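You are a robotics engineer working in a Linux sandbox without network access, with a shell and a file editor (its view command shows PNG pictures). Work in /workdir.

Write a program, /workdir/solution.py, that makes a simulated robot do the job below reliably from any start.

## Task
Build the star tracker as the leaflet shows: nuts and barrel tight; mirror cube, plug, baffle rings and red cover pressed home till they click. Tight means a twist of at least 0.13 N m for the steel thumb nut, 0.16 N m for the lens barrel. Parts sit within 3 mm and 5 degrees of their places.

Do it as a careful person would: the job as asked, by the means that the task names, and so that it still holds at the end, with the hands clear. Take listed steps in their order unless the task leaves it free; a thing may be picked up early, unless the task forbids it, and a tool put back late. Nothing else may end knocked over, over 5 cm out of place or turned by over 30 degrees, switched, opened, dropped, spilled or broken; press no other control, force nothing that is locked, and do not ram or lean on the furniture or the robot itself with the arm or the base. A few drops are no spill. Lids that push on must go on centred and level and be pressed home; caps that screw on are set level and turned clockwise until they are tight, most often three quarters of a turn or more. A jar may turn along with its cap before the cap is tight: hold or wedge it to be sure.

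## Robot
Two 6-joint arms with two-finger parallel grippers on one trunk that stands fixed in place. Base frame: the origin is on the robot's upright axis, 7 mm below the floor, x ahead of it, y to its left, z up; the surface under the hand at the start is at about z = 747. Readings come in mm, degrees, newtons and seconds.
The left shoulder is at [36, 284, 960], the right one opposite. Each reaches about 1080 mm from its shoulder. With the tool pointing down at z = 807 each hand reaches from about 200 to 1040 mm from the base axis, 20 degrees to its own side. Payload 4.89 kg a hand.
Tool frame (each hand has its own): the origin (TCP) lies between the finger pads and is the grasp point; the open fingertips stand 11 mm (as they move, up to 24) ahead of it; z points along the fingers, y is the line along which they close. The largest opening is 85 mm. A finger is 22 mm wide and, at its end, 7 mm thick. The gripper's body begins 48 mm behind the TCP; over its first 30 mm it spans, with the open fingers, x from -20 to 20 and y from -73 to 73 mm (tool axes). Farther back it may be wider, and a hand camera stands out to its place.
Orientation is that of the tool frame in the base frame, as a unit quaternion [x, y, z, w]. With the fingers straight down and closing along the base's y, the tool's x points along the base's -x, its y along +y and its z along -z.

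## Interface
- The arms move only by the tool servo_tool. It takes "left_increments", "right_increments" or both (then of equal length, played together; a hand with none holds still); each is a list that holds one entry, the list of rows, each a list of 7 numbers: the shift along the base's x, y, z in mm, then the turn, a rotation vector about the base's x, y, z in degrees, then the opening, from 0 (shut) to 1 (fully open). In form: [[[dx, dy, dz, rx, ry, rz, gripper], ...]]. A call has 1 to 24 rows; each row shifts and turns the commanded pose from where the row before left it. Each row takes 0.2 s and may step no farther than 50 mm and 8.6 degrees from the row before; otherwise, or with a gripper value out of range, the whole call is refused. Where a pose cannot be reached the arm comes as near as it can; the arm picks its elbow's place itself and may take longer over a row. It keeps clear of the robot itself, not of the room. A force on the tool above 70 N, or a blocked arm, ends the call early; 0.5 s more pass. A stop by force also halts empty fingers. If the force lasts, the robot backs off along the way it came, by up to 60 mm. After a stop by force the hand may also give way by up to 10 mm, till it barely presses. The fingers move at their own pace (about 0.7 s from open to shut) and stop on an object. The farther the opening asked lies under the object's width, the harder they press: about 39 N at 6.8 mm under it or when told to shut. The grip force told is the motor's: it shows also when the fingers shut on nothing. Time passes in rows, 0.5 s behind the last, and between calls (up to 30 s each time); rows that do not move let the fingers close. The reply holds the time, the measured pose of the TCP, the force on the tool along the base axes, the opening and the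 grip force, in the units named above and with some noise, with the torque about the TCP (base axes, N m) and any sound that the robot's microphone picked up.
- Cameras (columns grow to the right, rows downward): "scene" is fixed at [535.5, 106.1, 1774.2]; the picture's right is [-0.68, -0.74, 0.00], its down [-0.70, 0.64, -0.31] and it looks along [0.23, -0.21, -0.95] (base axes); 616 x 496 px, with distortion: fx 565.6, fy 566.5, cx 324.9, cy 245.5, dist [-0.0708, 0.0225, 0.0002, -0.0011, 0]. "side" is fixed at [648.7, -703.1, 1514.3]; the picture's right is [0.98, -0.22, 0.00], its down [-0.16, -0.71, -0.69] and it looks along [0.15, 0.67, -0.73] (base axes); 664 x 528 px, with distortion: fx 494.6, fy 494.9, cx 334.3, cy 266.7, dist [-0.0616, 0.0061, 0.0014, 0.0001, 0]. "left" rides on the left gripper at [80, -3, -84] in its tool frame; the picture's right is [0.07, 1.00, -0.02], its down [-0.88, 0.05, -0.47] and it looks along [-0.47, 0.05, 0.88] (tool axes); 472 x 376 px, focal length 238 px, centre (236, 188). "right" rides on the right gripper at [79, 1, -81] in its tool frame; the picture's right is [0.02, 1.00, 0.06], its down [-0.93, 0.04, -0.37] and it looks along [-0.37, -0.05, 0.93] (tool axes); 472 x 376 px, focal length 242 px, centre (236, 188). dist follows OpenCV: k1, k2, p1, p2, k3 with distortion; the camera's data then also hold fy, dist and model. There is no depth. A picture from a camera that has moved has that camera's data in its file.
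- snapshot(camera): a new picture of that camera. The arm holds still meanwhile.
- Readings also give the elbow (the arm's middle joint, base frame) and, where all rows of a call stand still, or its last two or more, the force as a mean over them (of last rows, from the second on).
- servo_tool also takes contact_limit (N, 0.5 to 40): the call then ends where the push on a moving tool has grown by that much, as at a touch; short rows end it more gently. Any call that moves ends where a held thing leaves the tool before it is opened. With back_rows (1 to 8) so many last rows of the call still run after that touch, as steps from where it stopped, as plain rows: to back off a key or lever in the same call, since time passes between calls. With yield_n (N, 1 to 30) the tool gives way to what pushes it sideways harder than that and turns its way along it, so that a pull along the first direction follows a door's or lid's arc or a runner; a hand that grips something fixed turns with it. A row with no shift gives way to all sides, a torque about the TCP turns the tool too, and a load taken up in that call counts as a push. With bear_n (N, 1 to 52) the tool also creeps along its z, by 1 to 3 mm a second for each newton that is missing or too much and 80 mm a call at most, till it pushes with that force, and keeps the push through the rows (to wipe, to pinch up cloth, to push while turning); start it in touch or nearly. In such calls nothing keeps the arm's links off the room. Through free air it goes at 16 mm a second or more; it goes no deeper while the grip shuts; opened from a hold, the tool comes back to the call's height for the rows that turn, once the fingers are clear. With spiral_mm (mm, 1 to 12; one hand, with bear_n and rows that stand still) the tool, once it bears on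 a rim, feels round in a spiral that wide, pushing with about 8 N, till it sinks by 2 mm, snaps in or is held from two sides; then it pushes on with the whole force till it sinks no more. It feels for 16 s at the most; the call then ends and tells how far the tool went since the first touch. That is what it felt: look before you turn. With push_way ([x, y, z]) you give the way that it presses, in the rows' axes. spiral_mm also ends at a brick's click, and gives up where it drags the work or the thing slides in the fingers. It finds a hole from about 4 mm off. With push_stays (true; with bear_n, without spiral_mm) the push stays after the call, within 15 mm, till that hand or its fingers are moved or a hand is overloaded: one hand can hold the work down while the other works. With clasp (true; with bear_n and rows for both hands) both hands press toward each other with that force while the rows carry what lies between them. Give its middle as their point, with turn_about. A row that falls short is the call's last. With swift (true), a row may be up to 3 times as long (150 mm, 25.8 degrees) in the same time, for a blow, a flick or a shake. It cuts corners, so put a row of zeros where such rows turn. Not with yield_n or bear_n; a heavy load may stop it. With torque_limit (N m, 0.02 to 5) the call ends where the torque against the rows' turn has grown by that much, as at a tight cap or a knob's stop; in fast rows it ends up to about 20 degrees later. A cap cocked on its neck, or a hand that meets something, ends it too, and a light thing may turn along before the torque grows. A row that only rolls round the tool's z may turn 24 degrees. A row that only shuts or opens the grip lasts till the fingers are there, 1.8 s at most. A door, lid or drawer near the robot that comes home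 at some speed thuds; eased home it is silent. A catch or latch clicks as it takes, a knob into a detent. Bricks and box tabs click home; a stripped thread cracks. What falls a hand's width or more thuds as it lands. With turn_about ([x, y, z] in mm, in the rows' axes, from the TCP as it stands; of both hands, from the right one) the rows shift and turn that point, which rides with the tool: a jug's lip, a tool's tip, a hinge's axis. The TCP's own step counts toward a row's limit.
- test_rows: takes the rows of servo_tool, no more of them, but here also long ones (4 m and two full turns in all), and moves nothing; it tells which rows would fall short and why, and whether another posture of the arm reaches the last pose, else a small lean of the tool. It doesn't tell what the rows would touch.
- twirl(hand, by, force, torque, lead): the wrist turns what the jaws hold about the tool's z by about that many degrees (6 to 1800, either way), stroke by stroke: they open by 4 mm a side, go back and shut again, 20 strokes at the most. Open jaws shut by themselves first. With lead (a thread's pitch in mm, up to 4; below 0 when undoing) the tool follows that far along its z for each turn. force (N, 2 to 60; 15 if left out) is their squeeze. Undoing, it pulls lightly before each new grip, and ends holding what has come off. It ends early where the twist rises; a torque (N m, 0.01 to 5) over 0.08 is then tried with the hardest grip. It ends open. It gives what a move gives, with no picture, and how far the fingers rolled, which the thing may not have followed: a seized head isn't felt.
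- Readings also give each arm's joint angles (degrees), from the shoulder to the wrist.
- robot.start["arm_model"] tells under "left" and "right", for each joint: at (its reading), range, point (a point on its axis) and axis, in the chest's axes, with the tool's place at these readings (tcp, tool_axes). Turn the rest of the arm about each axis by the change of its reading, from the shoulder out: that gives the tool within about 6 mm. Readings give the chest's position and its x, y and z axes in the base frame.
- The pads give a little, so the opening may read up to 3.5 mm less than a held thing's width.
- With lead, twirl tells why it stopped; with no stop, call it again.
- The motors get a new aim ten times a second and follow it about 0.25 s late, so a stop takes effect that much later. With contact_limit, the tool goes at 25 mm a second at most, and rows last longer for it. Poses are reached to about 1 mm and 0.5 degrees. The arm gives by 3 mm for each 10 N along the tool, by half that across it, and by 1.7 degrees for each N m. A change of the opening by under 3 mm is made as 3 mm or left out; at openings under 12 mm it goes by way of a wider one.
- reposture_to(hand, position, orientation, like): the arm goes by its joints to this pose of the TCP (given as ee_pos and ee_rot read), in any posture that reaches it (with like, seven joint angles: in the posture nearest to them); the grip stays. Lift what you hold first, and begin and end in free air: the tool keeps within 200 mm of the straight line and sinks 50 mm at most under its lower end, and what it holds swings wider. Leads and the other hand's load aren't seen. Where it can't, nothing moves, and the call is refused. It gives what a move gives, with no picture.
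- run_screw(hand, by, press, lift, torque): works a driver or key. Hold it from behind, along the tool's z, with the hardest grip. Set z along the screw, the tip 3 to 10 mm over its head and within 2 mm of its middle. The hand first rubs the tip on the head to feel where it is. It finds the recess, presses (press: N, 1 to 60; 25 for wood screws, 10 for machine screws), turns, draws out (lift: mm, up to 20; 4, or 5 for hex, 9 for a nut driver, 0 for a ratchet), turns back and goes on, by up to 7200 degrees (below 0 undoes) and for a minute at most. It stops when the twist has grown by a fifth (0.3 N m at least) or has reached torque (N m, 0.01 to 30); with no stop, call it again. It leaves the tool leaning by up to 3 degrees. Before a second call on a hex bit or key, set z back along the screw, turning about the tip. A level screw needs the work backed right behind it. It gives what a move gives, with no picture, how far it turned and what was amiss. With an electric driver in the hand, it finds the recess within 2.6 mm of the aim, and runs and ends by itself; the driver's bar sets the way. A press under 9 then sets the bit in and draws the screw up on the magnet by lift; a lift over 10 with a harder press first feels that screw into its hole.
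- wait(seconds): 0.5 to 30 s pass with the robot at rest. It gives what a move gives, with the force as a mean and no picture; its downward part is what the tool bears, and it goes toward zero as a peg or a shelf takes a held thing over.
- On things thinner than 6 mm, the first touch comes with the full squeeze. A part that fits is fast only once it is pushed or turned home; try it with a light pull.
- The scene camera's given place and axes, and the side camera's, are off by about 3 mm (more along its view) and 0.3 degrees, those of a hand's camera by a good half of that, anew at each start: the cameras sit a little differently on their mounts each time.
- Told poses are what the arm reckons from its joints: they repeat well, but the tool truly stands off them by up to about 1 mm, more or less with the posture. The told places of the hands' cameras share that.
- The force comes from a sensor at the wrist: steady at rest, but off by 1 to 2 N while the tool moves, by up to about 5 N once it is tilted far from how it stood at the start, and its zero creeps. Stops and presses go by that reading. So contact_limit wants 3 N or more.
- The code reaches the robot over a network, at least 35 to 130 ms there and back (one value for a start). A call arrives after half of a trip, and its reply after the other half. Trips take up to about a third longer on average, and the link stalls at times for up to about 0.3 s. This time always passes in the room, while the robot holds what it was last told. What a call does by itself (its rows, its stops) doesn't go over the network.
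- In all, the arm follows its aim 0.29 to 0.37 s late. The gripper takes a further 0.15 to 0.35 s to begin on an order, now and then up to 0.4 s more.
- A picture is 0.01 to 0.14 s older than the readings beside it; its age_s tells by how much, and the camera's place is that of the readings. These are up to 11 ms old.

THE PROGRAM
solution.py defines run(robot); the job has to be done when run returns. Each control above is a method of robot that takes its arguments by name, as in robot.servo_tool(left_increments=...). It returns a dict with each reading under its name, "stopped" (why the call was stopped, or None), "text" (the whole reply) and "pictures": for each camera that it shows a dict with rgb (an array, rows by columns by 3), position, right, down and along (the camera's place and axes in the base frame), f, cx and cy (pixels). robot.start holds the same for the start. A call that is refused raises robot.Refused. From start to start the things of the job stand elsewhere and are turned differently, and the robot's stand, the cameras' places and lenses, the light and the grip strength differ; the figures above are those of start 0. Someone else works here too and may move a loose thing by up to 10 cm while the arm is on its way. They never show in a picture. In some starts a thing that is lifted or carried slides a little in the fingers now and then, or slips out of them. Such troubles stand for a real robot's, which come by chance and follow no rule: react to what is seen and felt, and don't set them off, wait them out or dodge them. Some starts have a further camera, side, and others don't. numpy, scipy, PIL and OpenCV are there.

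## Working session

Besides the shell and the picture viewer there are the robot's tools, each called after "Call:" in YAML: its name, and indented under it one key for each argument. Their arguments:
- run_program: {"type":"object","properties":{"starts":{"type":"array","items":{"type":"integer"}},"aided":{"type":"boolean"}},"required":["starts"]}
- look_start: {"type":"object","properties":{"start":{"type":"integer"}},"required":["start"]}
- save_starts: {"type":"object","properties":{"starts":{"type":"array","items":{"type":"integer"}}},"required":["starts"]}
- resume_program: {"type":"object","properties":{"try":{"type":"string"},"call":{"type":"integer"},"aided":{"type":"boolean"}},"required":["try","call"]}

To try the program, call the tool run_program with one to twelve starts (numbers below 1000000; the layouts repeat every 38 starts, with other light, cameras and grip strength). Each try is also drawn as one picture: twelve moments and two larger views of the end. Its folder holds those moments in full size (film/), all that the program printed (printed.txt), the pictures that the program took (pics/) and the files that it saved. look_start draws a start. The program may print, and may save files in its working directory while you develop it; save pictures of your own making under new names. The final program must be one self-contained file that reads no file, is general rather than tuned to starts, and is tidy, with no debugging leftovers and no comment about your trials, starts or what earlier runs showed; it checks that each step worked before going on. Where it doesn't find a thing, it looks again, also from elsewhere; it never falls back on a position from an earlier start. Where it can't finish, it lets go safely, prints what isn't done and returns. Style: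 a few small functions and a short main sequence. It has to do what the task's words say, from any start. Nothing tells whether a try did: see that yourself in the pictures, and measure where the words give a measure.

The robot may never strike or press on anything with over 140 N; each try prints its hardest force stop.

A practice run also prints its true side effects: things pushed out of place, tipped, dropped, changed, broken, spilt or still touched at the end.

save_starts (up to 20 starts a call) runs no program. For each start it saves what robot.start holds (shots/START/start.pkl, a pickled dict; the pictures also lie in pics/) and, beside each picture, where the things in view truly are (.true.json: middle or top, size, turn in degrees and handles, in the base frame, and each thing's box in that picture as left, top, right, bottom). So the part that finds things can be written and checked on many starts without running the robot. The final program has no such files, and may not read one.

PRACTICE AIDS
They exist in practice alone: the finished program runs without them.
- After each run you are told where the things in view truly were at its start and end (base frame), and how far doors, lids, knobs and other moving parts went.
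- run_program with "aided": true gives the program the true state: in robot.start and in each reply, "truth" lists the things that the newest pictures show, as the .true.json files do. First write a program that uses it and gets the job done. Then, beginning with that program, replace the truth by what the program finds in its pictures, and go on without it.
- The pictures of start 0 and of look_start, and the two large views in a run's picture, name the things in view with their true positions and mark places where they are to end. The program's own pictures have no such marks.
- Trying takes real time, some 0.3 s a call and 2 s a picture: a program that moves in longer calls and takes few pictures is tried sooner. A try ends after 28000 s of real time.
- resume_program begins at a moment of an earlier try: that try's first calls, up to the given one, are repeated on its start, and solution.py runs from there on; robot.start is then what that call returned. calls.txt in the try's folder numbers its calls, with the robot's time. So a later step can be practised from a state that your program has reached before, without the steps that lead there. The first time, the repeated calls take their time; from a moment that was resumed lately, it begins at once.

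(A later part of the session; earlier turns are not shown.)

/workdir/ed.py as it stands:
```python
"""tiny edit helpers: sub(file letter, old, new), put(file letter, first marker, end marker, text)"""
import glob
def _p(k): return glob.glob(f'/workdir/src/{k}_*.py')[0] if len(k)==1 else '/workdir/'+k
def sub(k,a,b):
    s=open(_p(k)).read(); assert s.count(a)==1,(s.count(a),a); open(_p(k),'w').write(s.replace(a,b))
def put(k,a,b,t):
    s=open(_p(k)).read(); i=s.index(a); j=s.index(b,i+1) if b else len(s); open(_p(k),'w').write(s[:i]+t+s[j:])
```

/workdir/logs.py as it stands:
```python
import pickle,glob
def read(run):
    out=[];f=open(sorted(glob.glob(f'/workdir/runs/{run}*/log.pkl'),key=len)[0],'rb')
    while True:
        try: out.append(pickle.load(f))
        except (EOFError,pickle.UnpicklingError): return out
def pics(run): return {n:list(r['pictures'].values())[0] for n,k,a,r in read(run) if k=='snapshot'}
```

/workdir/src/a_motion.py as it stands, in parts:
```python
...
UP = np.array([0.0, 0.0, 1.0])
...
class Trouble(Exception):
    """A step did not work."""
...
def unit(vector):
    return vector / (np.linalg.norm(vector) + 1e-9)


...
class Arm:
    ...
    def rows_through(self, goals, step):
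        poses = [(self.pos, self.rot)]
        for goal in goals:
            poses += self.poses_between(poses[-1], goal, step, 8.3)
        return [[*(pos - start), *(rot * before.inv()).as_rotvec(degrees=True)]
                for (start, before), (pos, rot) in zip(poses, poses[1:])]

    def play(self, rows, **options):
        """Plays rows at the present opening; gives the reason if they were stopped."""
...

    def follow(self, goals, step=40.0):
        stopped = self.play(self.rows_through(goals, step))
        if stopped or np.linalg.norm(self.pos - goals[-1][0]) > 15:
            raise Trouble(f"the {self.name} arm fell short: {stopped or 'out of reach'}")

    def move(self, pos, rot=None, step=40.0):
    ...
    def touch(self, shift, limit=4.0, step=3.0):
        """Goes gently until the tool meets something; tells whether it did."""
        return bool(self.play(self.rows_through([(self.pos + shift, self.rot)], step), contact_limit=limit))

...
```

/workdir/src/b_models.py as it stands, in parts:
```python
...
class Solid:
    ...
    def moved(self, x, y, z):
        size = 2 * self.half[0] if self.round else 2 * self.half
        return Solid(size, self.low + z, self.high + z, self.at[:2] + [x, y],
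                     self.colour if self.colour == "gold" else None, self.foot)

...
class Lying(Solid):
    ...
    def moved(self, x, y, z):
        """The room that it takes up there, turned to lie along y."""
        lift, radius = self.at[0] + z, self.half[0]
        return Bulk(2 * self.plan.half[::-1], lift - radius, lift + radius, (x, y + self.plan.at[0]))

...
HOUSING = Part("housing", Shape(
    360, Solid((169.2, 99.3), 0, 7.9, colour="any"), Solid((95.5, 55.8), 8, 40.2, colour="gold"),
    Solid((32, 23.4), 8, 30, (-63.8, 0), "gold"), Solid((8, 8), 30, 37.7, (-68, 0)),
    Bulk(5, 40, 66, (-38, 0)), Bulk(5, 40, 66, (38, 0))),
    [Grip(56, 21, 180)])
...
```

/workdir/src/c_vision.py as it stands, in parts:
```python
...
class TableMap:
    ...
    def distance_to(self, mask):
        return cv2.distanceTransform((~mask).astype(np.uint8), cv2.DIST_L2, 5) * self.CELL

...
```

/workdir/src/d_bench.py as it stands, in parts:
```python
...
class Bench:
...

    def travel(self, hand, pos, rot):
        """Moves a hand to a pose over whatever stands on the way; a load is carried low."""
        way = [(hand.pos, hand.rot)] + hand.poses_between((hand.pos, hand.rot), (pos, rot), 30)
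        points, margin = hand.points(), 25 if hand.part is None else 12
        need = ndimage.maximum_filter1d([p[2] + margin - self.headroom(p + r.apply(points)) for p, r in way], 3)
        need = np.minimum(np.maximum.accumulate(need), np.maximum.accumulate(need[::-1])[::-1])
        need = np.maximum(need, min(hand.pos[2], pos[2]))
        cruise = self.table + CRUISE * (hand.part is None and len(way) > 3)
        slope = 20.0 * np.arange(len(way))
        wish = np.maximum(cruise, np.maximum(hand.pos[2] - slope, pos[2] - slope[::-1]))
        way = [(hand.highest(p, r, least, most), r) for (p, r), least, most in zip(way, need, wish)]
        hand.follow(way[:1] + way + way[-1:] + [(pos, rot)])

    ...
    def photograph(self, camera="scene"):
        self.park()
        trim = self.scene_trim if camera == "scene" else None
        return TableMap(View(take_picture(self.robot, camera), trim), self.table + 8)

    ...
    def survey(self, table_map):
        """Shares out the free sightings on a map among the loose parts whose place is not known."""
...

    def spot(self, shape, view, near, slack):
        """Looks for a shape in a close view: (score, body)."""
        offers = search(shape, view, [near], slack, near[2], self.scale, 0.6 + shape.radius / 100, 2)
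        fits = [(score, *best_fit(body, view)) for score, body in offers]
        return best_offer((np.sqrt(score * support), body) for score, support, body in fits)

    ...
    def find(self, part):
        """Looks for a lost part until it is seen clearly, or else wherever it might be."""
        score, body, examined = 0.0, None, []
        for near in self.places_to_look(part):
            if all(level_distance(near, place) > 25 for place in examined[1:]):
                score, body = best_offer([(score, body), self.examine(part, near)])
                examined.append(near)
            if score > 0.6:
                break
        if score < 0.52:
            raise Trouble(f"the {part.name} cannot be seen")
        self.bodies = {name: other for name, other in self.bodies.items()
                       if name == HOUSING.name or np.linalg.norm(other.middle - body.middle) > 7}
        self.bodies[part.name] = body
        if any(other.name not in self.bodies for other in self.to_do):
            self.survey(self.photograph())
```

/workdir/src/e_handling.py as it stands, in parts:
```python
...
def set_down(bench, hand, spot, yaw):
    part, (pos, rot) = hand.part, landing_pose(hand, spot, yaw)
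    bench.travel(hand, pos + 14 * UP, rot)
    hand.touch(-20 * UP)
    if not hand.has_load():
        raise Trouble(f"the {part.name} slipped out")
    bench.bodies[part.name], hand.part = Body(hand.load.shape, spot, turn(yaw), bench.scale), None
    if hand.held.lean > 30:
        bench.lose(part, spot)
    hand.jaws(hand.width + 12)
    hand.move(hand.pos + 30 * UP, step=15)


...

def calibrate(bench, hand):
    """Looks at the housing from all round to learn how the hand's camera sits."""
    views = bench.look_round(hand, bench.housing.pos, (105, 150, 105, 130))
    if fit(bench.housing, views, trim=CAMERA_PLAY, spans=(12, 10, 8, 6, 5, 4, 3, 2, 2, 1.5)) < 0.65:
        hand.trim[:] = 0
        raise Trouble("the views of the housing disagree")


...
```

View /tmp/m1.png

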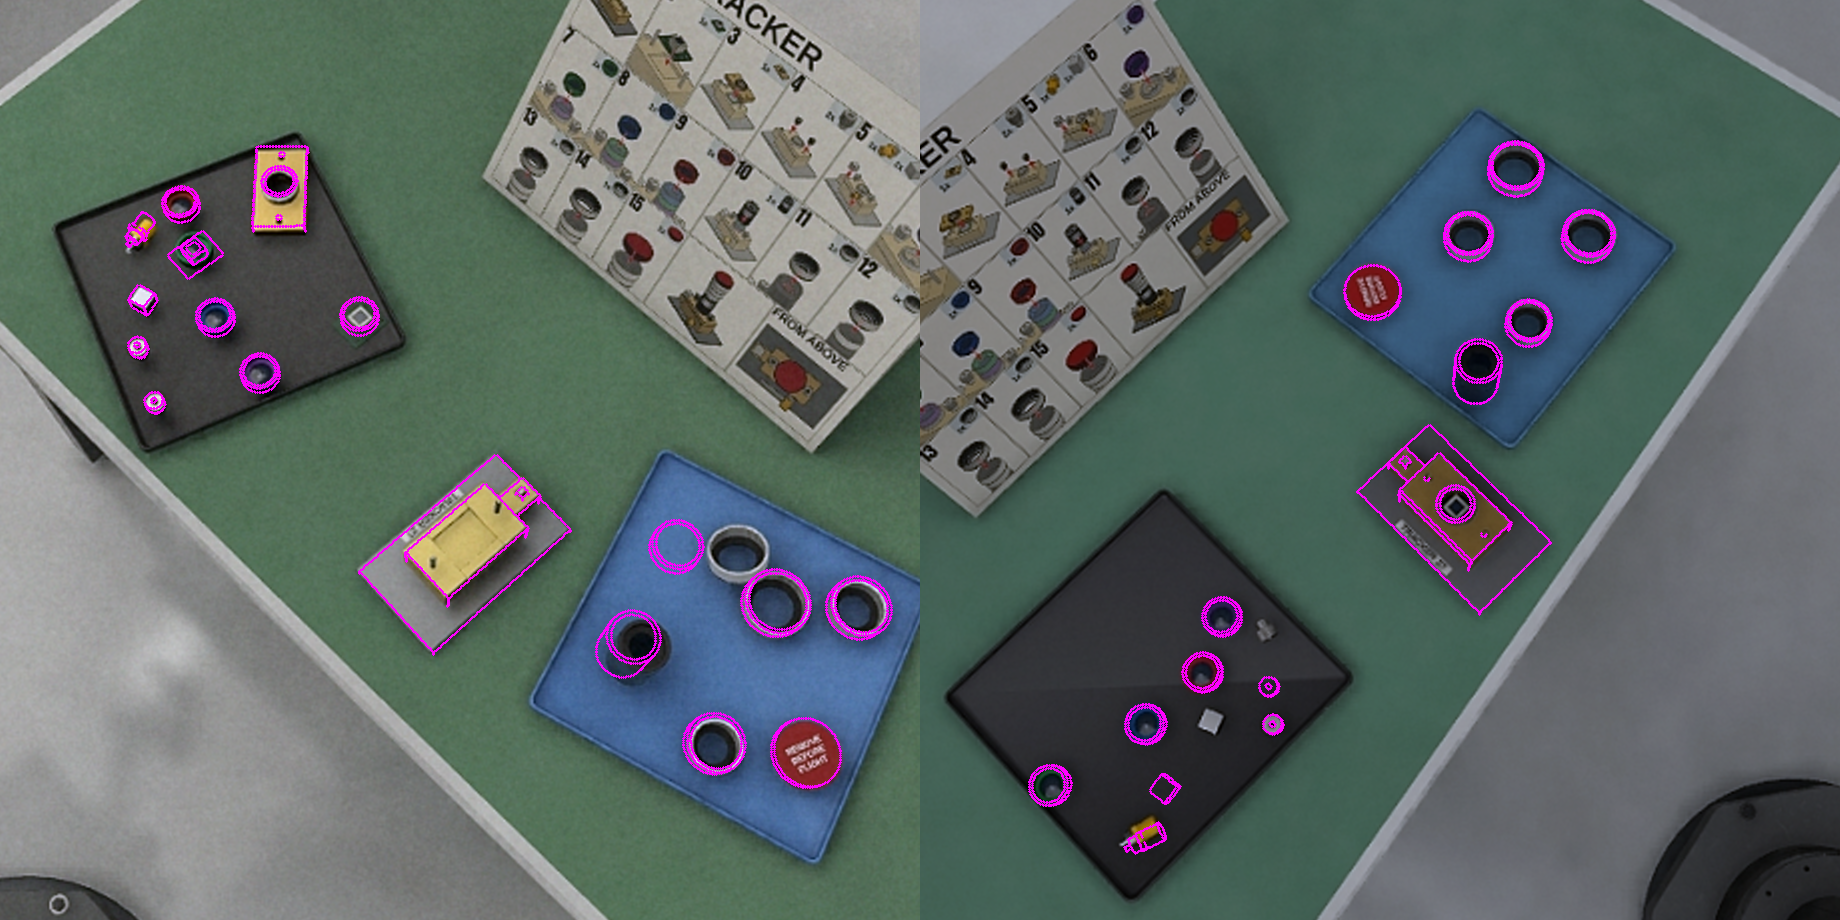

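```bash
cd /workdir && rm -rf src_032 && cp -r src src_032 && cat > /tmp/e.py <<'E'
from ed import *
sub('c','''        return cv2.distanceTransform((~mask).astype(np.uint8), cv2.DIST_L2, 5) * self.CELL''',
'''        return cv2.distanceTransform((~mask).astype(np.uint8), cv2.DIST_L2, 5).clip(0, mask.size) * self.CELL''')
sub('a','''    def follow(self, goals, step=40.0):
        stopped = self.play(self.rows_through(goals, step))
        if stopped or np.linalg.norm(self.pos - goals[-1][0]) > 15:
            raise Trouble(f"the {self.name} arm fell short: {stopped or 'out of reach'}")
''','''    def follow(self, goals, step=40.0, **options):
        stopped = self.play(self.rows_through(goals, step), **options)
        if stopped:
            raise Trouble(f"the {self.name} arm was {stopped}")
        rest = goals[-1][0] - self.pos
        if np.linalg.norm(rest) > 15:
            self.strain = rest * (self.force @ unit(rest) < -10)
            raise Trouble(f"the {self.name} arm fell short")
''')
sub('d','''    def travel(self, hand, pos, rot):''','''    def travel(self, hand, pos, rot, **options):''')
sub('d','''way[-1:] + [(pos, rot)])''','''way[-1:] + [(pos, rot)], **options)''')
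sub('d','''        self.bodies = {name: other for name, other in self.bodies.items()
                       if name == HOUSING.name or np.linalg.norm(other.middle - body.middle) > 7}
        self.bodies[part.name] = body
        if any(other.name not in self.bodies for other in self.to_do):
            self.survey(self.photograph())''','''        self.survey_anew({part.name: body})''')
sub('d','''    def spot(self, shape, view, near, slack):''','''    def survey_anew(self, known):
        """Finds all loose parts again but for the known ones, as any of them may have been moved."""
        table_map = self.photograph()
        self.bodies = {HOUSING.name: self.housing, **known}
        self.survey(table_map)

    def spot(self, shape, view, near, slack):''')
sub('e','''    bench.travel(hand, pos + 14 * UP, rot)
    hand.touch(-20 * UP)''','''    bench.travel(hand, pos + 14 * UP, rot, contact_limit=15)
    hand.touch(-20 * UP)''')
sub('e','''        calibrate(bench, hand)''','''        calibrate(bench, hand)
    bench.survey_anew({})''')
E
PYTHONPATH=. python3 /tmp/e.py; cat harness.py | head -80; cat drops2.py mk.sh; python3 - <<'E'
from logs import read
import glob,collections
C=collections.Counter()
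import re
for d in sorted(glob.glob('runs/0[123]*_start*'))[::3]:
    try: L=read(d.split('/')[1])
    except Exception: continue
    for n,k,a,r in L:
        if r.get('stopped'): C[re.sub(r'[\d.]+','#',r['stopped'])[:110].replace('left','X').replace('right','X')]+=1
for k,v in C.most_common(): print(v,k)
E
```

```text
# ---- practice harness
import pickle, os, time, sys, io, traceback
np.set_printoptions(precision=1,suppress=True,linewidth=170)
class Recorder:
    def __init__(s,robot,n=0,log=True):
        s.r,s.n,s.start,s.Refused,s.clock=robot,n,robot.start,robot.Refused,0
        s.f=open('log.pkl' if log else os.devnull,'wb'); pickle.dump((n,'start',{},robot.start),s.f)
    def __getattr__(s,k):
        def call(**a):
            r=getattr(s.r,k)(**a); s.n+=1; s.clock=r.get('clock',s.clock)
            pickle.dump((s.n,k,a,r),s.f); s.f.flush()
            if r.get('heard'): say('HEARD',r['heard'])
            return r
        return call
REC=None
def say(*a): print(f'[{REC.n} {REC.clock:.0f}s]' if REC else '',*a)
def short(x):
    if isinstance(x,Part): return x.name
    if isinstance(x,Grasp): return f'{x.hand.name} c{x.cost:.1f} {x.pos} {x.hand.lean_and_yaw(x.pos,x.rot)[[0,1,3]]} o{x.opening-x.width:.0f} {x.ready}'
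    if isinstance(x,Body): return f'{x.pos}/{x.yaw:.1f}'+(f'/L{x.lean:.0f}' if x.lean>0.5 else '')
    if isinstance(x,Shape): return next((p.name for p in STEPS if p.shape is x),'H')
    if isinstance(x,Hand): return f'{x.name[0]}{x.pos}w{x.width}'
    if isinstance(x,float): return f'{x:.2f}'
    if isinstance(x,tuple): return ' '.join(map(short,x))
    return str(x) if isinstance(x,(str,int,bool,np.ndarray)) else ''
def trace(owner,name,when=lambda *a,**k:True,extra=lambda *a,**k:''):
    f=owner[name] if isinstance(owner,dict) else getattr(owner,name)
    def g(*a,**k):
        r=f(*a,**k)
        if when(*a,**k): say(name,short(a),k or '','->',short(r),extra(*a,**k))
        return r
    owner.__setitem__(name,g) if isinstance(owner,dict) else setattr(owner,name,g)
_fit=fit
def fit(body,views,*a,**k):
    p,r=body.pos.copy(),body.rot; s=_fit(body,views,*a,**k); who=sys._getframe(1).f_code.co_name
    if who in FITLOG: say('fit',who,short(body),'d',body.pos-p,(body.rot*r.inv()).as_rotvec(degrees=True),f'sup {s:.2f}',(views[0].trim[:3],body.scale) if who in('calibrate',) else '')
    return s
FITLOG=('calibrate','take_housing','check_load')
_best_fit=best_fit
def best_fit(body,*a,**k):
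    s,B=_best_fit(body,*a,**k); who=sys._getframe(1).f_code.co_name
    if FITLOG and who in('check_load','check_housing','map_parts','sight_housing'): say('best',who,short(B),'d',B.pos-body.pos,(B.rot*body.rot.inv()).as_rotvec(degrees=True),f'sup {s:.2f}')
    return s,B
def traces():
    G=globals()
    for n in ('plan_grasp','seize','press_home','work_place','set_down','feel_height','line_up','dip'): trace(G,n)
    trace(Bench,'spot',lambda s,sh,v,n,slack:slack>10); trace(Arm,'press',extra=lambda s,*a,**k:f'{s.force} {s.reply[s.name+"_ft_torque"]}'); trace(Arm,'roll',lambda s,a,r,**k:k and (s.reply['stopped'] or r<10),lambda s,*a,**k:(s.reply[s.name+'_ft_torque'][2],s.reply[s.name+'_joint angles'][-1]))
    trace(Bench,'examine')
    trace(Bench,'survey',extra=lambda s,m:{p.name:short(s.bodies.get(p.name)) for p in STEPS})
class Saver(pickle.Pickler):
    def persistent_id(s,o):
        if isinstance(o,Recorder): return ('robot',0)
        if isinstance(o,type) and globals().get(o.__name__) is o: return ('class',o.__name__)
        for i,p in enumerate([HOUSING]+STEPS):
            if o is p: return ('part',i)
            if o is p.shape: return ('shape',i)
class Loader(pickle.Unpickler):
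    def persistent_load(s,k):
        return REC if k[0]=='robot' else globals()[k[1]] if k[0]=='class' else ([HOUSING]+STEPS)[k[1]] if k[0]=='part' else ([HOUSING]+STEPS)[k[1]].shape
_run,_attempt=run,attempt
def attempt(bench,step,*a):
    global RESUME
    key=a[0].name if a else step.__name__
    if RESUME:
        n,at,b=Loader(open(RESUME,'rb')).load()
        if at!=key: return True
        bench.__dict__.update(b.__dict__); REC.n=n
        REC.start=dict(REC.start,pictures=pickle.load(open(os.path.dirname(RESUME)+'/log.pkl','rb'))[3]['pictures']); RESUME=None
        for h in bench.hands: h.reply=REC.start
    say('=====',key,time.strftime('%H:%M:%S'),f'cpu {time.process_time():.0f}')
    if LIVE: Saver(open(f'state{REC.n}.pkl','wb')).dump((REC.n,key,bench))
    if key==UNTIL: raise SystemExit
    return _attempt(bench,step,*a)
def run(robot):
    global REC
    REC=Recorder(robot,log=LIVE); traces(); out=sys.stdout
    if LIVE: sys.stdout=open('out.txt','w',buffering=1)
    try: _run(REC)
    except SystemExit: pass

_line_up,DROPPED=line_up,[]
def line_up(bench,hand,way):
    part=hand.part; rng=np.random.default_rng(int(bench.robot.start['left_ee_pos'][0]*100)+STEPS.index(part))
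    if part.name in DROPPED or part is CUBE or rng.random()>DROP_RATE: return _line_up(bench,hand,way)
    DROPPED.append(part.name); kind=rng.random()
    ok=lambda p: hand.reaches(p+120*UP,hand.rot,40) and bench.map.read(bench.map.to_edge,p)>110
    others=[b for n,b in bench.bodies.items() if ok(b.pos) and n!='housing']
    if kind<0.15:
        pos,rot=seat_pose(bench,hand); bench.travel(hand,pos-(part.entry*bench.scale+12)*way+12*UP,rot)
    else:
        if others and kind<0.65:
            o=others[rng.integers(len(others))]; rim=o.at(o.shape.solids[0].plan.rim(4)[0]); p=rim[rng.integers(len(rim))]
            w=p-o.pos; p=p+w/np.linalg.norm(w)*rng.uniform(0.1,0.5)*part.shape.radius
        else:
            rim=np.array([p for t in bench.trays for p in t.at(t.shape.solids[0].rim(10)[0]) if ok(p)]); p=rim[rng.integers(len(rim))]+rng.normal(0,3,3)
        pos=np.r_[p[:2],hand.pos[2]]; pos[2]+=rng.uniform(10,25)-bench.headroom(pos+hand.rot.apply(hand.points()))
        bench.travel(hand,pos,hand.rot)
    hand.jaws(hand.width+10)
    raise Trouble(f'the DROP {part.name}')
#!/bin/bash
# usage: mk.sh [final | "python lines such as RESUME='/workdir/runs/x/state9.pkl'; UNTIL='plug'"]
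cd /workdir
cat src/*.py > solution.py
if [ "$1" != final ]; then cat harness.py >> solution.py; echo "$1" >> solution.py; fi
python3 -m py_compile solution.py
880 stopped in row # (X hand): the force on the tool changed by as much as was asked; the commanded pose now li
545 stopped in row # (X hand): the force on the tool changed by as much as was asked; the commanded pose now l
353 stopped in row # (X hand): the torque grew by the amount asked; the commanded pose is now the measured one
33 stopped in row # (X hand): it sank and bears again, or is held from two sides; the commanded pose is now th
16 stopped in row # (X hand): it sank and bears again, or is held from two sides; the commanded pose is now t
11 stopped in row # (X hand): the held thing X the tool; the commanded pose is now the measured one
```

```bash
cd /workdir && ./mk.sh "DROP_RATE=0.12" && cat drops2.py drops3.py >> solution.py && python3 -m py_compile solution.py
```

```text
(no output)
```

Call:
run_program:
  starts: [169,172,173,174,175,176,177,178]

```text
start 169: the program ran to its end; ended at 1301 s after 614 calls; force stops 0; side effects: none; picture: runs/033_start169/film.png
truly, at the start (base frame, mm): tracker housing middle [710.0, 90.0, 773.0], turned 95.0 degrees; detector board middle [893.0, 254.0, 751.0], turned -77.0 degrees; lens mount middle [915.0, 415.0, 754.0], turned -88.0 degrees; purple lens cell middle [813.0, 326.0, 752.0], turned -165.0 degrees; green lens cell middle [830.0, 398.0, 752.0], turned -134.0 degrees; blue lens cell middle [802.0, 258.0, 752.0], turned -116.0 degrees; red lens cell middle [857.0, 443.0, 752.0], turned -73.0 degrees; steel thumb nut middle [711.0, 275.0, 754.0], turned -138.0 degrees; steel thumb nut middle [720.0, 328.0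, 754.0], turned -129.0 degrees; lens barrel middle [758.0, -77.0, 775.0], turned 24.0 degrees; smallest baffle ring middle [868.0, -245.0, 755.0], turned 120.0 degrees; small baffle ring middle [900.0, -194.0, 755.0], turned -49.0 degrees; large baffle ring middle [757.0, -183.0, 755.0], turned -55.0 degrees; largest baffle ring middle [785.0, -243.0, 755.0], turned 100.0 degrees; baffle cover middle [891.0, -102.0, 752.0], turned 13.0 degrees; mirror cube middle [772.0, 382.0, 753.0], turned -71.0 degrees
truly, at the end (base frame, mm): tracker housing middle [728.0, 48.0, 773.0], turned 173.0 degrees; detector board middle [728.0, 48.0, 782.0], turned 173.0 degrees; lens mount middle [728.0, 48.0, 789.0], turned -8.0 degrees; purple lens cell middle [728.0, 48.0, 802.0], turned -173.0 degrees; green lens cell middle [728.0, 48.0, 813.0], turned -142.0 degrees; blue lens cell middle [729.0, 48.0, 824.0], turned 163.0 degrees; red lens cell middle [729.0, 48.0, 834.0], turned -80.0 degrees; steel thumb nut middle [765.0, 43.0, 801.0], turned 91.0 degrees; steel thumb nut middle [691.0, 53.0, 801.0], turned 109.0 degrees; lens barrel middle [728.0, 48.0, 822.0], turned -135.0 degrees; smallest baffle ring middle [728.0, 48.0, 857.0], turned 96.0 degrees; small baffle ring middle [728.0, 48.0, 873.0], turned -58.0 degrees; large baffle ring middle [728.0, 48.0, 889.0], turned -33.0 degrees; largest baffle ring middle [728.0, 48.0, 905.0], turned 92.0 degrees; baffle cover middle [728.0, 48.0, 917.0], turned 5.0 degrees; mirror cube middle [794.0, 40.0, 779.0], turned -7.0 degrees
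DROP housing | detector board is not where it seemed to be | left arm was stopped in row 1 (left hand): the held thing left the tool | left arm was stopped in row 7 (left hand): the held thing left the tool | plug is not home | DROP green lens cell | The star tracker is built. |

start 172: the program ran to its end; ended at 1453 s after 705 calls; force stops 0; side effects: none; picture: runs/033_start172/film.png
truly, at the start (base frame, mm): tracker housing middle [872.0, 18.0, 777.0], turned -29.0 degrees; detector board middle [965.0, 229.0, 755.0], turned -112.0 degrees; lens mount middle [975.0, 341.0, 758.0], turned -111.0 degrees; purple lens cell middle [892.0, 209.0, 756.0], turned -47.0 degrees; green lens cell middle [881.0, 273.0, 756.0], turned -115.0 degrees; blue lens cell middle [885.0, 414.0, 756.0], turned -99.0 degrees; red lens cell middle [895.0, 328.0, 756.0], turned -1.0 degrees; steel thumb nut middle [797.0, 253.0, 758.0], turned -114.0 degrees; steel thumb nut middle [811.0, 297.0, 758.0], turned -67.0 degrees; lens barrel middle [763.0, -203.0, 779.0], turned 47.0 degrees; smallest baffle ring middle [751.0, -284.0, 759.0], turned -136.0 degrees; small baffle ring middle [899.0, -375.0, 759.0], turned -25.0 degrees; large baffle ring middle [765.0, -377.0, 759.0], turned -68.0 degrees; largest baffle ring middle [912.0, -220.0, 759.0], turned 98.0 degrees; baffle cover middle [892.0, -302.0, 756.0], turned 93.0 degrees; mirror cube middle [832.0, 335.0, 757.0], turned 96.0 degrees
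truly, at the end (base frame, mm): tracker housing middle [795.0, -11.0, 777.0], turned -170.0 degrees; detector board middle [795.0, -11.0, 786.0], turned -170.0 degrees; lens mount middle [795.0, -11.0, 794.0], turned 10.0 degrees; purple lens cell middle [795.0, -12.0, 807.0], turned -113.0 degrees; green lens cell middle [795.0, -12.0, 817.0], turned -119.0 degrees; blue lens cell middle [795.0, -12.0, 828.0], turned -163.0 degrees; red lens cell middle [796.0, -12.0, 839.0], turned -7.0 degrees; steel thumb nut middle [832.0, -5.0, 805.0], turned -170.0 degrees; steel thumb nut middle [758.0, -18.0, 805.0], turned -127.0 degrees; lens barrel middle [795.0, -11.0, 827.0], turned 9.0 degrees; smallest baffle ring middle [795.0, -11.0, 863.0], turned -125.0 degrees; small baffle ring middle [795.0, -11.0, 879.0], turned -15.0 degrees; large baffle ring middle [795.0, -11.0, 894.0], turned -117.0 degrees; largest baffle ring middle [795.0, -11.0, 910.0], turned 105.0 degrees; baffle cover middle [795.0, -11.0, 923.0], turned 103.0 degrees; mirror cube middle [861.0, 0.0, 783.0], turned 100.0 degrees
DROP housing | near thumb nut sits askew in the fingers | DROP plug | plug is not home | DROP largest baffle ring | fingers met something beside the largest baffle ring | fingers met something beside the largest baffle ring | The star tracker is built. |

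start 173: the program ran to its end; ended at 1728 s after 794 calls; force stops 1, the hardest at 94 N; side effects: none; picture: runs/033_start173/film.png
truly, at the start (base frame, mm): tracker housing middle [739.0, 127.0, 762.0], turned -44.0 degrees; detector board middle [882.0, 418.0, 741.0], turned 123.0 degrees; lens mount middle [813.0, 510.0, 744.0], turned -65.0 degrees; purple lens cell middle [795.0, 385.0, 742.0], turned 73.0 degrees; green lens cell middle [841.0, 357.0, 742.0], turned -59.0 degrees; blue lens cell middle [751.0, 437.0, 742.0], turned 30.0 degrees; red lens cell middle [759.0, 490.0, 742.0], turned 114.0 degrees; steel thumb nut middle [779.0, 287.0, 743.0], turned -132.0 degrees; steel thumb nut middle [743.0, 342.0, 743.0], turned 103.0 degrees; lens barrel middle [786.0, -74.0, 764.0], turned 65.0 degrees; smallest baffle ring middle [949.0, -162.0, 745.0], turned -38.0 degrees; small baffle ring middle [871.0, 1.0, 745.0], turned -52.0 degrees; large baffle ring middle [917.0, -97.0, 745.0], turned -114.0 degrees; largest baffle ring middle [874.0, -220.0, 745.0], turned -156.0 degrees; baffle cover middle [840.0, -142.0, 742.0], turned 90.0 degrees; mirror cube middle [698.0, 411.0, 743.0], turned -119.0 degrees
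truly, at the end (base frame, mm): tracker housing middle [765.0, 50.0, 762.0], turned -155.0 degrees; detector board middle [765.0, 50.0, 770.0], turned 25.0 degrees; lens mount middle [765.0, 49.0, 778.0], turned 25.0 degrees; purple lens cell middle [765.0, 49.0, 790.0], turned 81.0 degrees; green lens cell middle [765.0, 50.0, 801.0], turned -35.0 degrees; blue lens cell middle [764.0, 50.0, 811.0], turned 65.0 degrees; red lens cell middle [764.0, 50.0, 822.0], turned 126.0 degrees; steel thumb nut middle [732.0, 34.0, 789.0], turned -106.0 degrees; steel thumb nut middle [798.0, 65.0, 789.0], turned 20.0 degrees; lens barrel middle [765.0, 49.0, 810.0], turned -30.0 degrees; smallest baffle ring middle [765.0, 49.0, 844.0], turned -12.0 degrees; small baffle ring middle [765.0, 49.0, 860.0], turned -50.0 degrees; large baffle ring middle [765.0, 49.0, 875.0], turned -104.0 degrees; largest baffle ring middle [765.0, 49.0, 890.0], turned -116.0 degrees; baffle cover middle [765.0, 49.0, 903.0], turned 100.0 degrees; mirror cube middle [823.0, 77.0, 768.0], turned -65.0 degrees
DROP housing | detector board did not go in | DROP lens mount | DROP far thumb nut | plug is not home | green lens cell is not where it seemed to be | DROP blue lens cell | left arm was stopped in row 8 (left hand): the held thing left the tool | right arm was stopped in row 16 (right hand): the force on the tool changed by as much as was asked | While letting go: the right arm was stopped in row 5 (right hand): the force on the tool changed by as much as was asked | The star tracker is built. |

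start 174: the program ran to its end; ended at 1054 s after 532 calls; force stops 0; side effects: none; picture: runs/033_start174/film.png
truly, at the start (base frame, mm): tracker housing middle [667.0, -45.0, 774.0], turned 83.0 degrees; detector board middle [827.0, 176.0, 753.0], turned 89.0 degrees; lens mount middle [784.0, 308.0, 756.0], turned -94.0 degrees; purple lens cell middle [708.0, 299.0, 754.0], turned -78.0 degrees; green lens cell middle [728.0, 140.0, 754.0], turned 82.0 degrees; blue lens cell middle [744.0, 187.0, 754.0], turned 19.0 degrees; red lens cell middle [714.0, 239.0, 754.0], turned 67.0 degrees; steel thumb nut middle [650.0, 116.0, 756.0], turned 164.0 degrees; steel thumb nut middle [661.0, 183.0, 756.0], turned 120.0 degrees; lens barrel middle [762.0, -223.0, 776.0], turned -66.0 degrees; smallest baffle ring middle [713.0, -259.0, 757.0], turned 51.0 degrees; small baffle ring middle [763.0, -430.0, 757.0], turned -96.0 degrees; large baffle ring middle [680.0, -329.0, 757.0], turned 16.0 degrees; largest baffle ring middle [832.0, -355.0, 757.0], turned 160.0 degrees; baffle cover middle [848.0, -275.0, 754.0], turned 166.0 degrees; mirror cube middle [625.0, 215.0, 755.0], turned -128.0 degrees
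truly, at the end (base frame, mm): tracker housing middle [727.0, -14.0, 774.0], turned 178.0 degrees; detector board middle [727.0, -14.0, 783.0], turned -2.0 degrees; lens mount middle [727.0, -14.0, 790.0], turned -2.0 degrees; purple lens cell middle [728.0, -14.0, 802.0], turned -80.0 degrees; green lens cell middle [728.0, -14.0, 813.0], turned 77.0 degrees; blue lens cell middle [728.0, -14.0, 823.0], turned 16.0 degrees; red lens cell middle [727.0, -14.0, 834.0], turned 65.0 degrees; steel thumb nut middle [691.0, -13.0, 801.0], turned -176.0 degrees; steel thumb nut middle [763.0, -16.0, 801.0], turned 128.0 degrees; lens barrel middle [727.0, -14.0, 822.0], turned -51.0 degrees; smallest baffle ring middle [727.0, -14.0, 856.0], turned 33.0 degrees; small baffle ring middle [727.0, -14.0, 872.0], turned -129.0 degrees; large baffle ring middle [727.0, -14.0, 887.0], turned 13.0 degrees; largest baffle ring middle [727.0, -14.0, 902.0], turned 159.0 degrees; baffle cover middle [727.0, -14.0, 915.0], turned 163.0 degrees; mirror cube middle [791.0, -17.0, 780.0], turned -92.0 degrees
DROP housing | fingers missed the green lens cell | The star tracker is built. |

start 175: the program ran to its end; ended at 1474 s after 682 calls; force stops 0; side effects: none; picture: runs/033_start175/film.png
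truly, at the start (base frame, mm): tracker housing middle [704.0, -127.0, 768.0], turned -14.0 degrees; detector board middle [872.0, 32.0, 747.0], turned 68.0 degrees; lens mount middle [965.0, 113.0, 750.0], turned -129.0 degrees; purple lens cell middle [889.0, 135.0, 748.0], turned 140.0 degrees; green lens cell middle [906.0, 200.0, 748.0], turned -4.0 degrees; blue lens cell middle [791.0, 47.0, 748.0], turned -134.0 degrees; red lens cell middle [823.0, 92.0, 748.0], turned -31.0 degrees; steel thumb nut middle [724.0, 130.0, 749.0], turned -126.0 degrees; steel thumb nut middle [754.0, 138.0, 749.0], turned -59.0 degrees; lens barrel middle [734.0, -325.0, 770.0], turned 13.0 degrees; smallest baffle ring middle [808.0, -539.0, 751.0], turned -79.0 degrees; small baffle ring middle [701.0, -413.0, 751.0], turned -55.0 degrees; large baffle ring middle [852.0, -349.0, 751.0], turned -152.0 degrees; largest baffle ring middle [687.0, -522.0, 751.0], turned -172.0 degrees; baffle cover middle [864.0, -435.0, 748.0], turned -31.0 degrees; mirror cube middle [826.0, 228.0, 749.0], turned 175.0 degrees
truly, at the end (base frame, mm): tracker housing middle [728.0, -72.0, 768.0], turned 162.0 degrees; detector board middle [728.0, -72.0, 777.0], turned -18.0 degrees; lens mount middle [727.0, -72.0, 785.0], turned 162.0 degrees; purple lens cell middle [728.0, -72.0, 798.0], turned 138.0 degrees; green lens cell middle [728.0, -72.0, 809.0], turned -7.0 degrees; blue lens cell middle [728.0, -72.0, 820.0], turned 175.0 degrees; red lens cell middle [728.0, -72.0, 831.0], turned -36.0 degrees; steel thumb nut middle [692.0, -60.0, 797.0], turned 145.0 degrees; steel thumb nut middle [764.0, -83.0, 797.0], turned 87.0 degrees; lens barrel middle [727.0, -72.0, 818.0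], turned 128.0 degrees; smallest baffle ring middle [727.0, -72.0, 854.0], turned -81.0 degrees; small baffle ring middle [727.0, -72.0, 870.0], turned -57.0 degrees; large baffle ring middle [727.0, -72.0, 886.0], turned -153.0 degrees; largest baffle ring middle [727.0, -72.0, 902.0], turned -100.0 degrees; baffle cover middle [727.0, -72.0, 915.0], turned -31.0 degrees; mirror cube middle [792.0, -92.0, 774.0], turned 162.0 degrees
DROP housing | fingers missed the near thumb nut | plug is not home | DROP large baffle ring | The star tracker is built. |

start 176: the program ran to its end; ended at 1207 s after 600 calls; force stops 0; side effects: none; picture: runs/033_start176/film.png
truly, at the start (base frame, mm): tracker housing middle [873.0, -204.0, 777.0], turned 147.0 degrees; detector board middle [867.0, -23.0, 757.0], turned -11.0 degrees; lens mount middle [953.0, 124.0, 759.0], turned -130.0 degrees; purple lens cell middle [840.0, 68.0, 758.0], turned -157.0 degrees; green lens cell middle [786.0, 64.0, 758.0], turned 96.0 degrees; blue lens cell middle [923.0, 204.0, 758.0], turned -13.0 degrees; red lens cell middle [867.0, 134.0, 758.0], turned 2.0 degrees; steel thumb nut middle [728.0, 118.0, 759.0], turned 59.0 degrees; steel thumb nut middle [769.0, 130.0, 759.0], turned -43.0 degrees; lens barrel middle [694.0, -348.0, 779.0], turned 116.0 degrees; smallest baffle ring middle [840.0, -530.0, 760.0], turned -19.0 degrees; small baffle ring middle [831.0, -331.0, 760.0], turned -3.0 degrees; large baffle ring middle [703.0, -536.0, 760.0], turned -90.0 degrees; largest baffle ring middle [697.0, -447.0, 760.0], turned 19.0 degrees; baffle cover middle [826.0, -457.0, 758.0], turned 58.0 degrees; mirror cube middle [794.0, 166.0, 759.0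], turned 72.0 degrees
truly, at the end (base frame, mm): tracker housing middle [718.0, -71.0, 777.0], turned 157.0 degrees; detector board middle [718.0, -72.0, 785.0], turned -23.0 degrees; lens mount middle [719.0, -71.0, 793.0], turned 157.0 degrees; purple lens cell middle [719.0, -71.0, 805.0], turned -166.0 degrees; green lens cell middle [719.0, -71.0, 815.0], turned 92.0 degrees; blue lens cell middle [719.0, -71.0, 825.0], turned -82.0 degrees; red lens cell middle [719.0, -71.0, 836.0], turned -5.0 degrees; steel thumb nut middle [686.0, -58.0, 803.0], turned -40.0 degrees; steel thumb nut middle [751.0, -85.0, 803.0], turned 162.0 degrees; lens barrel middle [719.0, -71.0, 824.0], turned -47.0 degrees; smallest baffle ring middle [719.0, -71.0, 858.0], turned -27.0 degrees; small baffle ring middle [719.0, -71.0, 873.0], turned 50.0 degrees; large baffle ring middle [719.0, -71.0, 888.0], turned -37.0 degrees; largest baffle ring middle [719.0, -71.0, 903.0], turned 13.0 degrees; baffle cover middle [719.0, -71.0, 915.0], turned 50.0 degrees; mirror cube middle [777.0, -95.0, 783.0], turned 66.0 degrees
DROP housing | plug is not home | DROP largest baffle ring | The star tracker is built. |

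start 177: the program ran to its end; ended at 1067 s after 533 calls; force stops 0; side effects: none; picture: runs/033_start177/film.png
truly, at the start (base frame, mm): tracker housing middle [721.0, 66.0, 781.0], turned -75.0 degrees; detector board middle [856.0, 271.0, 760.0], turned -49.0 degrees; lens mount middle [841.0, 364.0, 763.0], turned -47.0 degrees; purple lens cell middle [767.0, 276.0, 761.0], turned 123.0 degrees; green lens cell middle [802.0, 219.0, 761.0], turned -29.0 degrees; blue lens cell middle [761.0, 430.0, 761.0], turned 96.0 degrees; red lens cell middle [751.0, 341.0, 761.0], turned -115.0 degrees; steel thumb nut middle [705.0, 327.0, 763.0], turned 103.0 degrees; steel thumb nut middle [681.0, 286.0, 763.0], turned 44.0 degrees; lens barrel middle [753.0, -112.0, 783.0], turned 101.0 degrees; smallest baffle ring middle [874.0, -326.0, 764.0], turned 134.0 degrees; small baffle ring middle [753.0, -207.0, 764.0], turned 131.0 degrees; large baffle ring middle [749.0, -287.0, 764.0], turned 155.0 degrees; largest baffle ring middle [860.0, -249.0, 764.0], turned -34.0 degrees; baffle cover middle [875.0, -145.0, 761.0], turned -130.0 degrees; mirror cube middle [688.0, 208.0, 762.0], turned -170.0 degrees
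truly, at the end (base frame, mm): tracker housing middle [743.0, 4.0, 781.0], turned 179.0 degrees; detector board middle [743.0, 4.0, 789.0], turned 179.0 degrees; lens mount middle [743.0, 4.0, 796.0], turned -1.0 degrees; purple lens cell middle [743.0, 4.0, 808.0], turned 121.0 degrees; green lens cell middle [743.0, 4.0, 819.0], turned 44.0 degrees; blue lens cell middle [743.0, 4.0, 829.0], turned 170.0 degrees; red lens cell middle [743.0, 4.0, 839.0], turned -117.0 degrees; steel thumb nut middle [778.0, 3.0, 807.0], turned 104.0 degrees; steel thumb nut middle [707.0, 5.0, 807.0], turned 44.0 degrees; lens barrel middle [743.0, 4.0, 827.0], turned -126.0 degrees; smallest baffle ring middle [743.0, 4.0, 861.0], turned 132.0 degrees; small baffle ring middle [743.0, 4.0, 876.0], turned 129.0 degrees; large baffle ring middle [743.0, 4.0, 891.0], turned 153.0 degrees; largest baffle ring middle [743.0, 4.0, 906.0], turned -34.0 degrees; baffle cover middle [743.0, 4.0, 918.0], turned 169.0 degrees; mirror cube middle [806.0, 3.0, 786.0], turned 179.0 degrees
DROP housing | plug is not home | The star tracker is built. |

start 178: the program ran to its end; ended at 719 s after 218 calls; force stops 0; side effects: none; picture: runs/033_start178/film.png
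truly, at the start (base frame, mm): tracker housing middle [720.0, 166.0, 769.0], turned -166.0 degrees; detector board middle [905.0, 346.0, 749.0], turned 88.0 degrees; lens mount middle [847.0, 482.0, 751.0], turned 102.0 degrees; purple lens cell middle [823.0, 310.0, 749.0], turned 51.0 degrees; green lens cell middle [749.0, 429.0, 749.0], turned -142.0 degrees; blue lens cell middle [797.0, 405.0, 749.0], turned 119.0 degrees; red lens cell middle [753.0, 486.0, 749.0], turned 13.0 degrees; steel thumb nut middle [734.0, 305.0, 751.0], turned -84.0 degrees; steel thumb nut middle [724.0, 332.0, 751.0], turned -59.0 degrees; lens barrel middle [725.0, 22.0, 771.0], turned -18.0 degrees; smallest baffle ring middle [849.0, -202.0, 752.0], turned -145.0 degrees; small baffle ring middle [845.0, -115.0, 752.0], turned 107.0 degrees; large baffle ring middle [723.0, -72.0, 752.0], turned -73.0 degrees; largest baffle ring middle [699.0, -189.0, 752.0], turned -23.0 degrees; baffle cover middle [851.0, 1.0, 749.0], turned -171.0 degrees; mirror cube middle [684.0, 393.0, 750.0], turned 170.0 degrees
truly, at the end (base frame, mm): tracker housing middle [702.0, 136.0, 769.0], turned -180.0 degrees; detector board middle [905.0, 346.0, 749.0], turned 88.0 degrees; lens mount middle [847.0, 482.0, 751.0], turned 102.0 degrees; purple lens cell middle [823.0, 310.0, 749.0], turned 51.0 degrees; green lens cell middle [749.0, 429.0, 749.0], turned -142.0 degrees; blue lens cell middle [797.0, 405.0, 749.0], turned 119.0 degrees; red lens cell middle [753.0, 486.0, 749.0], turned 13.0 degrees; steel thumb nut middle [734.0, 305.0, 751.0], turned -84.0 degrees; steel thumb nut middle [724.0, 332.0, 751.0], turned -59.0 degrees; lens barrel middle [717.0, 1.0, 771.0], turned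 0.0 degrees; smallest baffle ring middle [849.0, -203.0, 752.0], turned -145.0 degrees; small baffle ring middle [845.0, -115.0, 752.0], turned 108.0 degrees; large baffle ring middle [723.0, -72.0, 752.0], turned -73.0 degrees; largest baffle ring middle [699.0, -190.0, 752.0], turned -23.0 degrees; baffle cover middle [851.0, 1.0, 749.0], turned -171.0 degrees; mirror cube middle [684.0, 393.0, 750.0], turned 170.0 degrees
DROP housing | housing is not where it was set down | detector board is not where it seemed to be | detector board is not where it seemed to be | detector board is not where it seemed to be | detector board is not where it seemed to be | detector board is not where it seemed to be | detector board is not where it seemed to be | detector board is not where it seemed to be | detector board is not where it seemed to be | detector board is not where it seemed to be | detector board is not where it seemed to be | Not done: detector board, lens mount, far thumb nut, near thumb nut, plug, mirror cube, purple lens cell, green lens cell, blue lens cell, red lens ce |
```

```bash
cd /workdir; cut -c1-260 runs/033_start178/out.txt | grep -v "spot  H" | head -70
```

```text
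[0 0s] ===== set_up 20:15:48 cpu 0
[3 7s] plan_grasp  housing  -> right c2.2 [714.2 168.7 782.4] [ 0.  0. 16.] o12 True 
[6 20s] plan_grasp  housing  -> right c0.1 [723.7 169.2 776.4] [ 0.   0.  14.6] o12 True 
[11 42s] seize  housing [723.7 169.2 736. ]/-165.4 right c0.1 [723.7 169.2 776.4] [ 0.   0.  14.6] o20 True {'tolerance': 7} -> r[723.2 169.2 777.2]w53.5 
[11 42s] best map_parts [714.7 169.1 736.9]/-165.4 d [-1.1  1.3  0. ] [ 0.   0.  -1.4] sup 0.94
[11 42s] survey    ->  {'detector board': '[906.6 351.  741.2]/88.8', 'lens mount': '[847.1 487.9 741.2]/100.0', 'far thumb nut': '[726.1 336.6 741.2]/0.0', 'near thumb nut': '[735.6 309.6 741.2]/0.0', 'plug': '[663.  479.7 741.2]/66.5', 'mirror cube': '[685.6
[11 42s] MIXED mirror cube purple lens cell red lens cell
[11 42s] MIXED smallest baffle ring large baffle ring small baffle ring
[11 42s] work_place   -> [699.6 136.8 736.9]/180.0 
Trying again: the DROP housing
[20 72s] plan_grasp  housing  -> left c92.4 [737.   87.  779.9] [-2.2 31.9  4. ] o12 False 
[22 82s] plan_grasp  housing  -> left c67.2 [730.9  86.1 787.9] [-9.1 32.2 -0.1] o6 False 
[27 107s] seize  housing [725.2  79.3 745.5]/-177.6/L9 left c67.2 [730.9  86.1 787.9] [-9.1 32.2 -0.1] o20 False {'tolerance': 7} -> l[730.6  85.9 788.2]w53.5 
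[27 107s] work_place   -> [699.6 136.8 736.9]/180.0 
[32 121s] set_down  l[704.8 136.5 812. ]w66.5 [699.6 136.8 736.9] 180.00  ->  
Trying again: the housing is not where it was set down
[39 133s] plan_grasp  housing  -> left c2.1 [702.6 140.2 777.3] [ 0.  0. -0.] o12 True 
[41 143s] plan_grasp  housing  -> left c12.7 [698.  136.4 778.2] [-1.  -0.2  0.2] o12 False 
[46 168s] seize  housing [698.2 135.7 737.9]/-179.8/L1 left c12.7 [698.  136.4 778.2] [-1.  -0.2  0.2] o20 False {'tolerance': 7} -> l[697.7 136.7 777.8]w53.5 
[46 168s] work_place   -> [699.6 136.8 736.9]/180.0 
[51 176s] set_down  l[699.8 136.  808.8]w66.1 [699.6 136.8 736.9] 180.00  ->  
[55 184s] feel_height  l[699.2 136.  797.6]w37.1  ->  
[65 208s] fit calibrate [702.1 136.3 737.1]/-179.8 d [2.8 0.3 0. ] [ 0.   0.  -0.1] sup 0.85 (array([-1.9, -2.1, -2.1]), np.float64(0.9553571428571429))
[75 232s] fit calibrate [702.4 136.1 737.1]/-179.8 d [ 0.3 -0.2  0. ] [0.  0.  0.1] sup 0.80 (array([-0.2,  3. ,  2.1]), np.float64(0.9553571428571429))
[77 238s] survey    ->  {'detector board': '[906.6 351.  741.4]/88.8', 'lens mount': '[847.1 487.9 741.4]/100.0', 'far thumb nut': '[735.6 309.6 741.4]/0.0', 'near thumb nut': '[726.1 336.6 741.4]/0.0', 'plug': '[663.  479.7 741.4]/66.5', 'mirror cube': '[685.
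[77 238s] ===== detector board 20:21:16 cpu 93
[77 238s] plan_grasp  detector board  -> left c3.1 [906.6 351.  771.7] [ 0.   0.  88.8] o12 True 
[79 254s] spot  detector board  [906.6 351.  741.4] 15  -> 0.44 [905.3 345.6 741.4]/88.0 
Trying again: the detector board is not where it seemed to be
[90 272s] examine  detector board [906.6 351.  741.4]  -> 0.71 [904.8 345.6 741.4]/88.1 
[92 290s] survey    ->  {'detector board': '[904.8 345.6 741.4]/88.1', 'lens mount': '[847.1 487.9 741.4]/100.0', 'far thumb nut': '[735.6 309.6 741.4]/0.0', 'near thumb nut': '[726.1 336.6 741.4]/0.0', 'plug': '[663.  479.7 741.4]/66.5', 'mirror cube': '[686.
[92 290s] plan_grasp  detector board  -> left c5.0 [904.8 345.6 771.7] [ 0.   0.  88.1] o12 True 
[94 304s] spot  detector board  [904.8 345.6 741.4] 15  -> 0.43 [905.1 346.  741.4]/88.8 
Trying again: the detector board is not where it seemed to be
[105 322s] examine  detector board [904.8 345.6 741.4]  -> 0.72 [904.7 345.7 741.4]/88.4 
[107 340s] survey    ->  {'detector board': '[904.7 345.7 741.4]/88.4', 'lens mount': '[847.1 487.9 741.4]/100.0', 'far thumb nut': '[735.6 309.6 741.4]/0.0', 'near thumb nut': '[726.1 336.6 741.4]/0.0', 'plug': '[663.  479.7 741.4]/66.5', 'mirror cube': '[685
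[107 340s] plan_grasp  detector board  -> left c5.0 [904.7 345.7 771.7] [ 0.   0.  88.4] o12 True 
[109 354s] spot  detector board  [904.7 345.7 741.4] 15  -> 0.40 [905.4 345.8 741.4]/88.5 
Trying again: the detector board is not where it seemed to be
[120 372s] examine  detector board [904.7 345.7 741.4]  -> 0.76 [904.9 345.7 741.4]/88.5 
[122 390s] survey    ->  {'detector board': '[904.9 345.7 741.4]/88.5', 'lens mount': '[847.1 487.9 741.4]/100.0', 'far thumb nut': '[735.6 309.6 741.4]/0.0', 'near thumb nut': '[726.1 336.6 741.4]/0.0', 'plug': '[663.  479.7 741.4]/66.5', 'mirror cube': '[685
[122 390s] plan_grasp  detector board  -> left c4.9 [904.9 345.7 771.7] [ 0.   0.  88.5] o12 True 
[124 404s] spot  detector board  [904.9 345.7 741.4] 15  -> 0.45 [905.3 346.  741.4]/89.1 
Trying again: the detector board is not where it seemed to be
[135 422s] examine  detector board [904.9 345.7 741.4]  -> 0.74 [904.7 345.6 741.4]/88.6 
[137 440s] survey    ->  {'detector board': '[904.7 345.6 741.4]/88.6', 'lens mount': '[847.1 487.9 741.4]/100.0', 'far thumb nut': '[735.6 309.6 741.4]/0.0', 'near thumb nut': '[726.1 336.6 741.4]/0.0', 'plug': '[663.  479.7 741.4]/66.5', 'mirror cube': '[686
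[137 440s] plan_grasp  detector board  -> left c4.9 [904.7 345.6 771.7] [ 0.   0.  88.6] o12 True 
[139 454s] spot  detector board  [904.7 345.6 741.4] 15  -> 0.42 [905.1 345.9 741.4]/88.4 
Trying again: the detector board is not where it seemed to be
[150 472s] examine  detector board [904.7 345.6 741.4]  -> 0.80 [904.8 345.7 741.4]/88.6 
[152 489s] survey    ->  {'detector board': '[904.8 345.7 741.4]/88.6', 'lens mount': '[847.1 487.9 741.4]/100.0', 'far thumb nut': '[735.6 309.6 741.4]/0.0', 'near thumb nut': '[726.1 336.6 741.4]/0.0', 'plug': '[663.  479.7 741.4]/66.5', 'mirror cube': '[685
[152 489s] plan_grasp  detector board  -> left c4.8 [904.8 345.7 771.7] [ 0.   0.  88.6] o12 True 
[154 503s] spot  detector board  [904.8 345.7 741.4] 15  -> 0.43 [905.  345.9 741.4]/88.3 
Trying again: the detector board is not where it seemed to be
[165 521s] examine  detector board [904.8 345.7 741.4]  -> 0.76 [904.7 345.6 741.4]/88.6 
[167 540s] survey    ->  {'detector board': '[904.7 345.6 741.4]/88.6', 'lens mount': '[847.1 487.9 741.4]/100.0', 'far thumb nut': '[735.6 309.6 741.4]/0.0', 'near thumb nut': '[726.1 336.6 741.4]/0.0', 'plug': '[663.  479.7 741.4]/66.5', 'mirror cube': '[685
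[167 540s] plan_grasp  detector board  -> left c5.0 [904.7 345.6 771.7] [ 0.   0.  88.6] o12 True 
[169 554s] spot  detector board  [904.7 345.6 741.4] 15  -> 0.40 [905.  345.8 741.4]/88.1 
Trying again: the detector board is not where it seemed to be
[180 573s] examine  detector board [904.7 345.6 741.4]  -> 0.75 [904.8 345.6 741.4]/88.4 
[182 592s] survey    ->  {'detector board': '[904.8 345.6 741.4]/88.4', 'lens mount': '[847.1 487.9 741.4]/100.0', 'far thumb nut': '[735.6 309.6 741.4]/0.0', 'near thumb nut': '[726.1 336.6 741.4]/0.0', 'plug': '[663.  479.7 741.4]/66.5', 'mirror cube': '[686
[182 592s] plan_grasp  detector board  -> left c5.0 [904.8 345.6 771.7] [ 0.   0.  88.4] o12 True 
[184 606s] spot  detector board  [904.8 345.6 741.4] 15  -> 0.45 [905.5 345.9 741.4]/89.2 
Trying again: the detector board is not where it seemed to be
[195 625s] examine  detector board [904.8 345.6 741.4]  -> 0.73 [904.9 345.6 741.4]/87.8 
[197 644s] survey    ->  {'detector board': '[904.9 345.6 741.4]/87.8', 'lens mount': '[847.1 487.9 741.4]/100.0', 'far thumb nut': '[735.6 309.6 741.4]/0.0', 'near thumb nut': '[726.1 336.6 741.4]/0.0', 'plug': '[663.  479.7 741.4]/66.5', 'mirror cube': '[686
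[197 644s] plan_grasp  detector board  -> left c5.1 [904.9 345.6 771.7] [ 0.   0.  87.8] o12 True 
[199 658s] spot  detector board  [904.9 345.6 741.4] 15  -> 0.42 [905.2 345.6 741.4]/88.9 
Trying again: the detector board is not where it seemed to be
[210 677s] examine  detector board [904.9 345.6 741.4]  -> 0.72 [904.8 345.5 741.4]/88.5 
```

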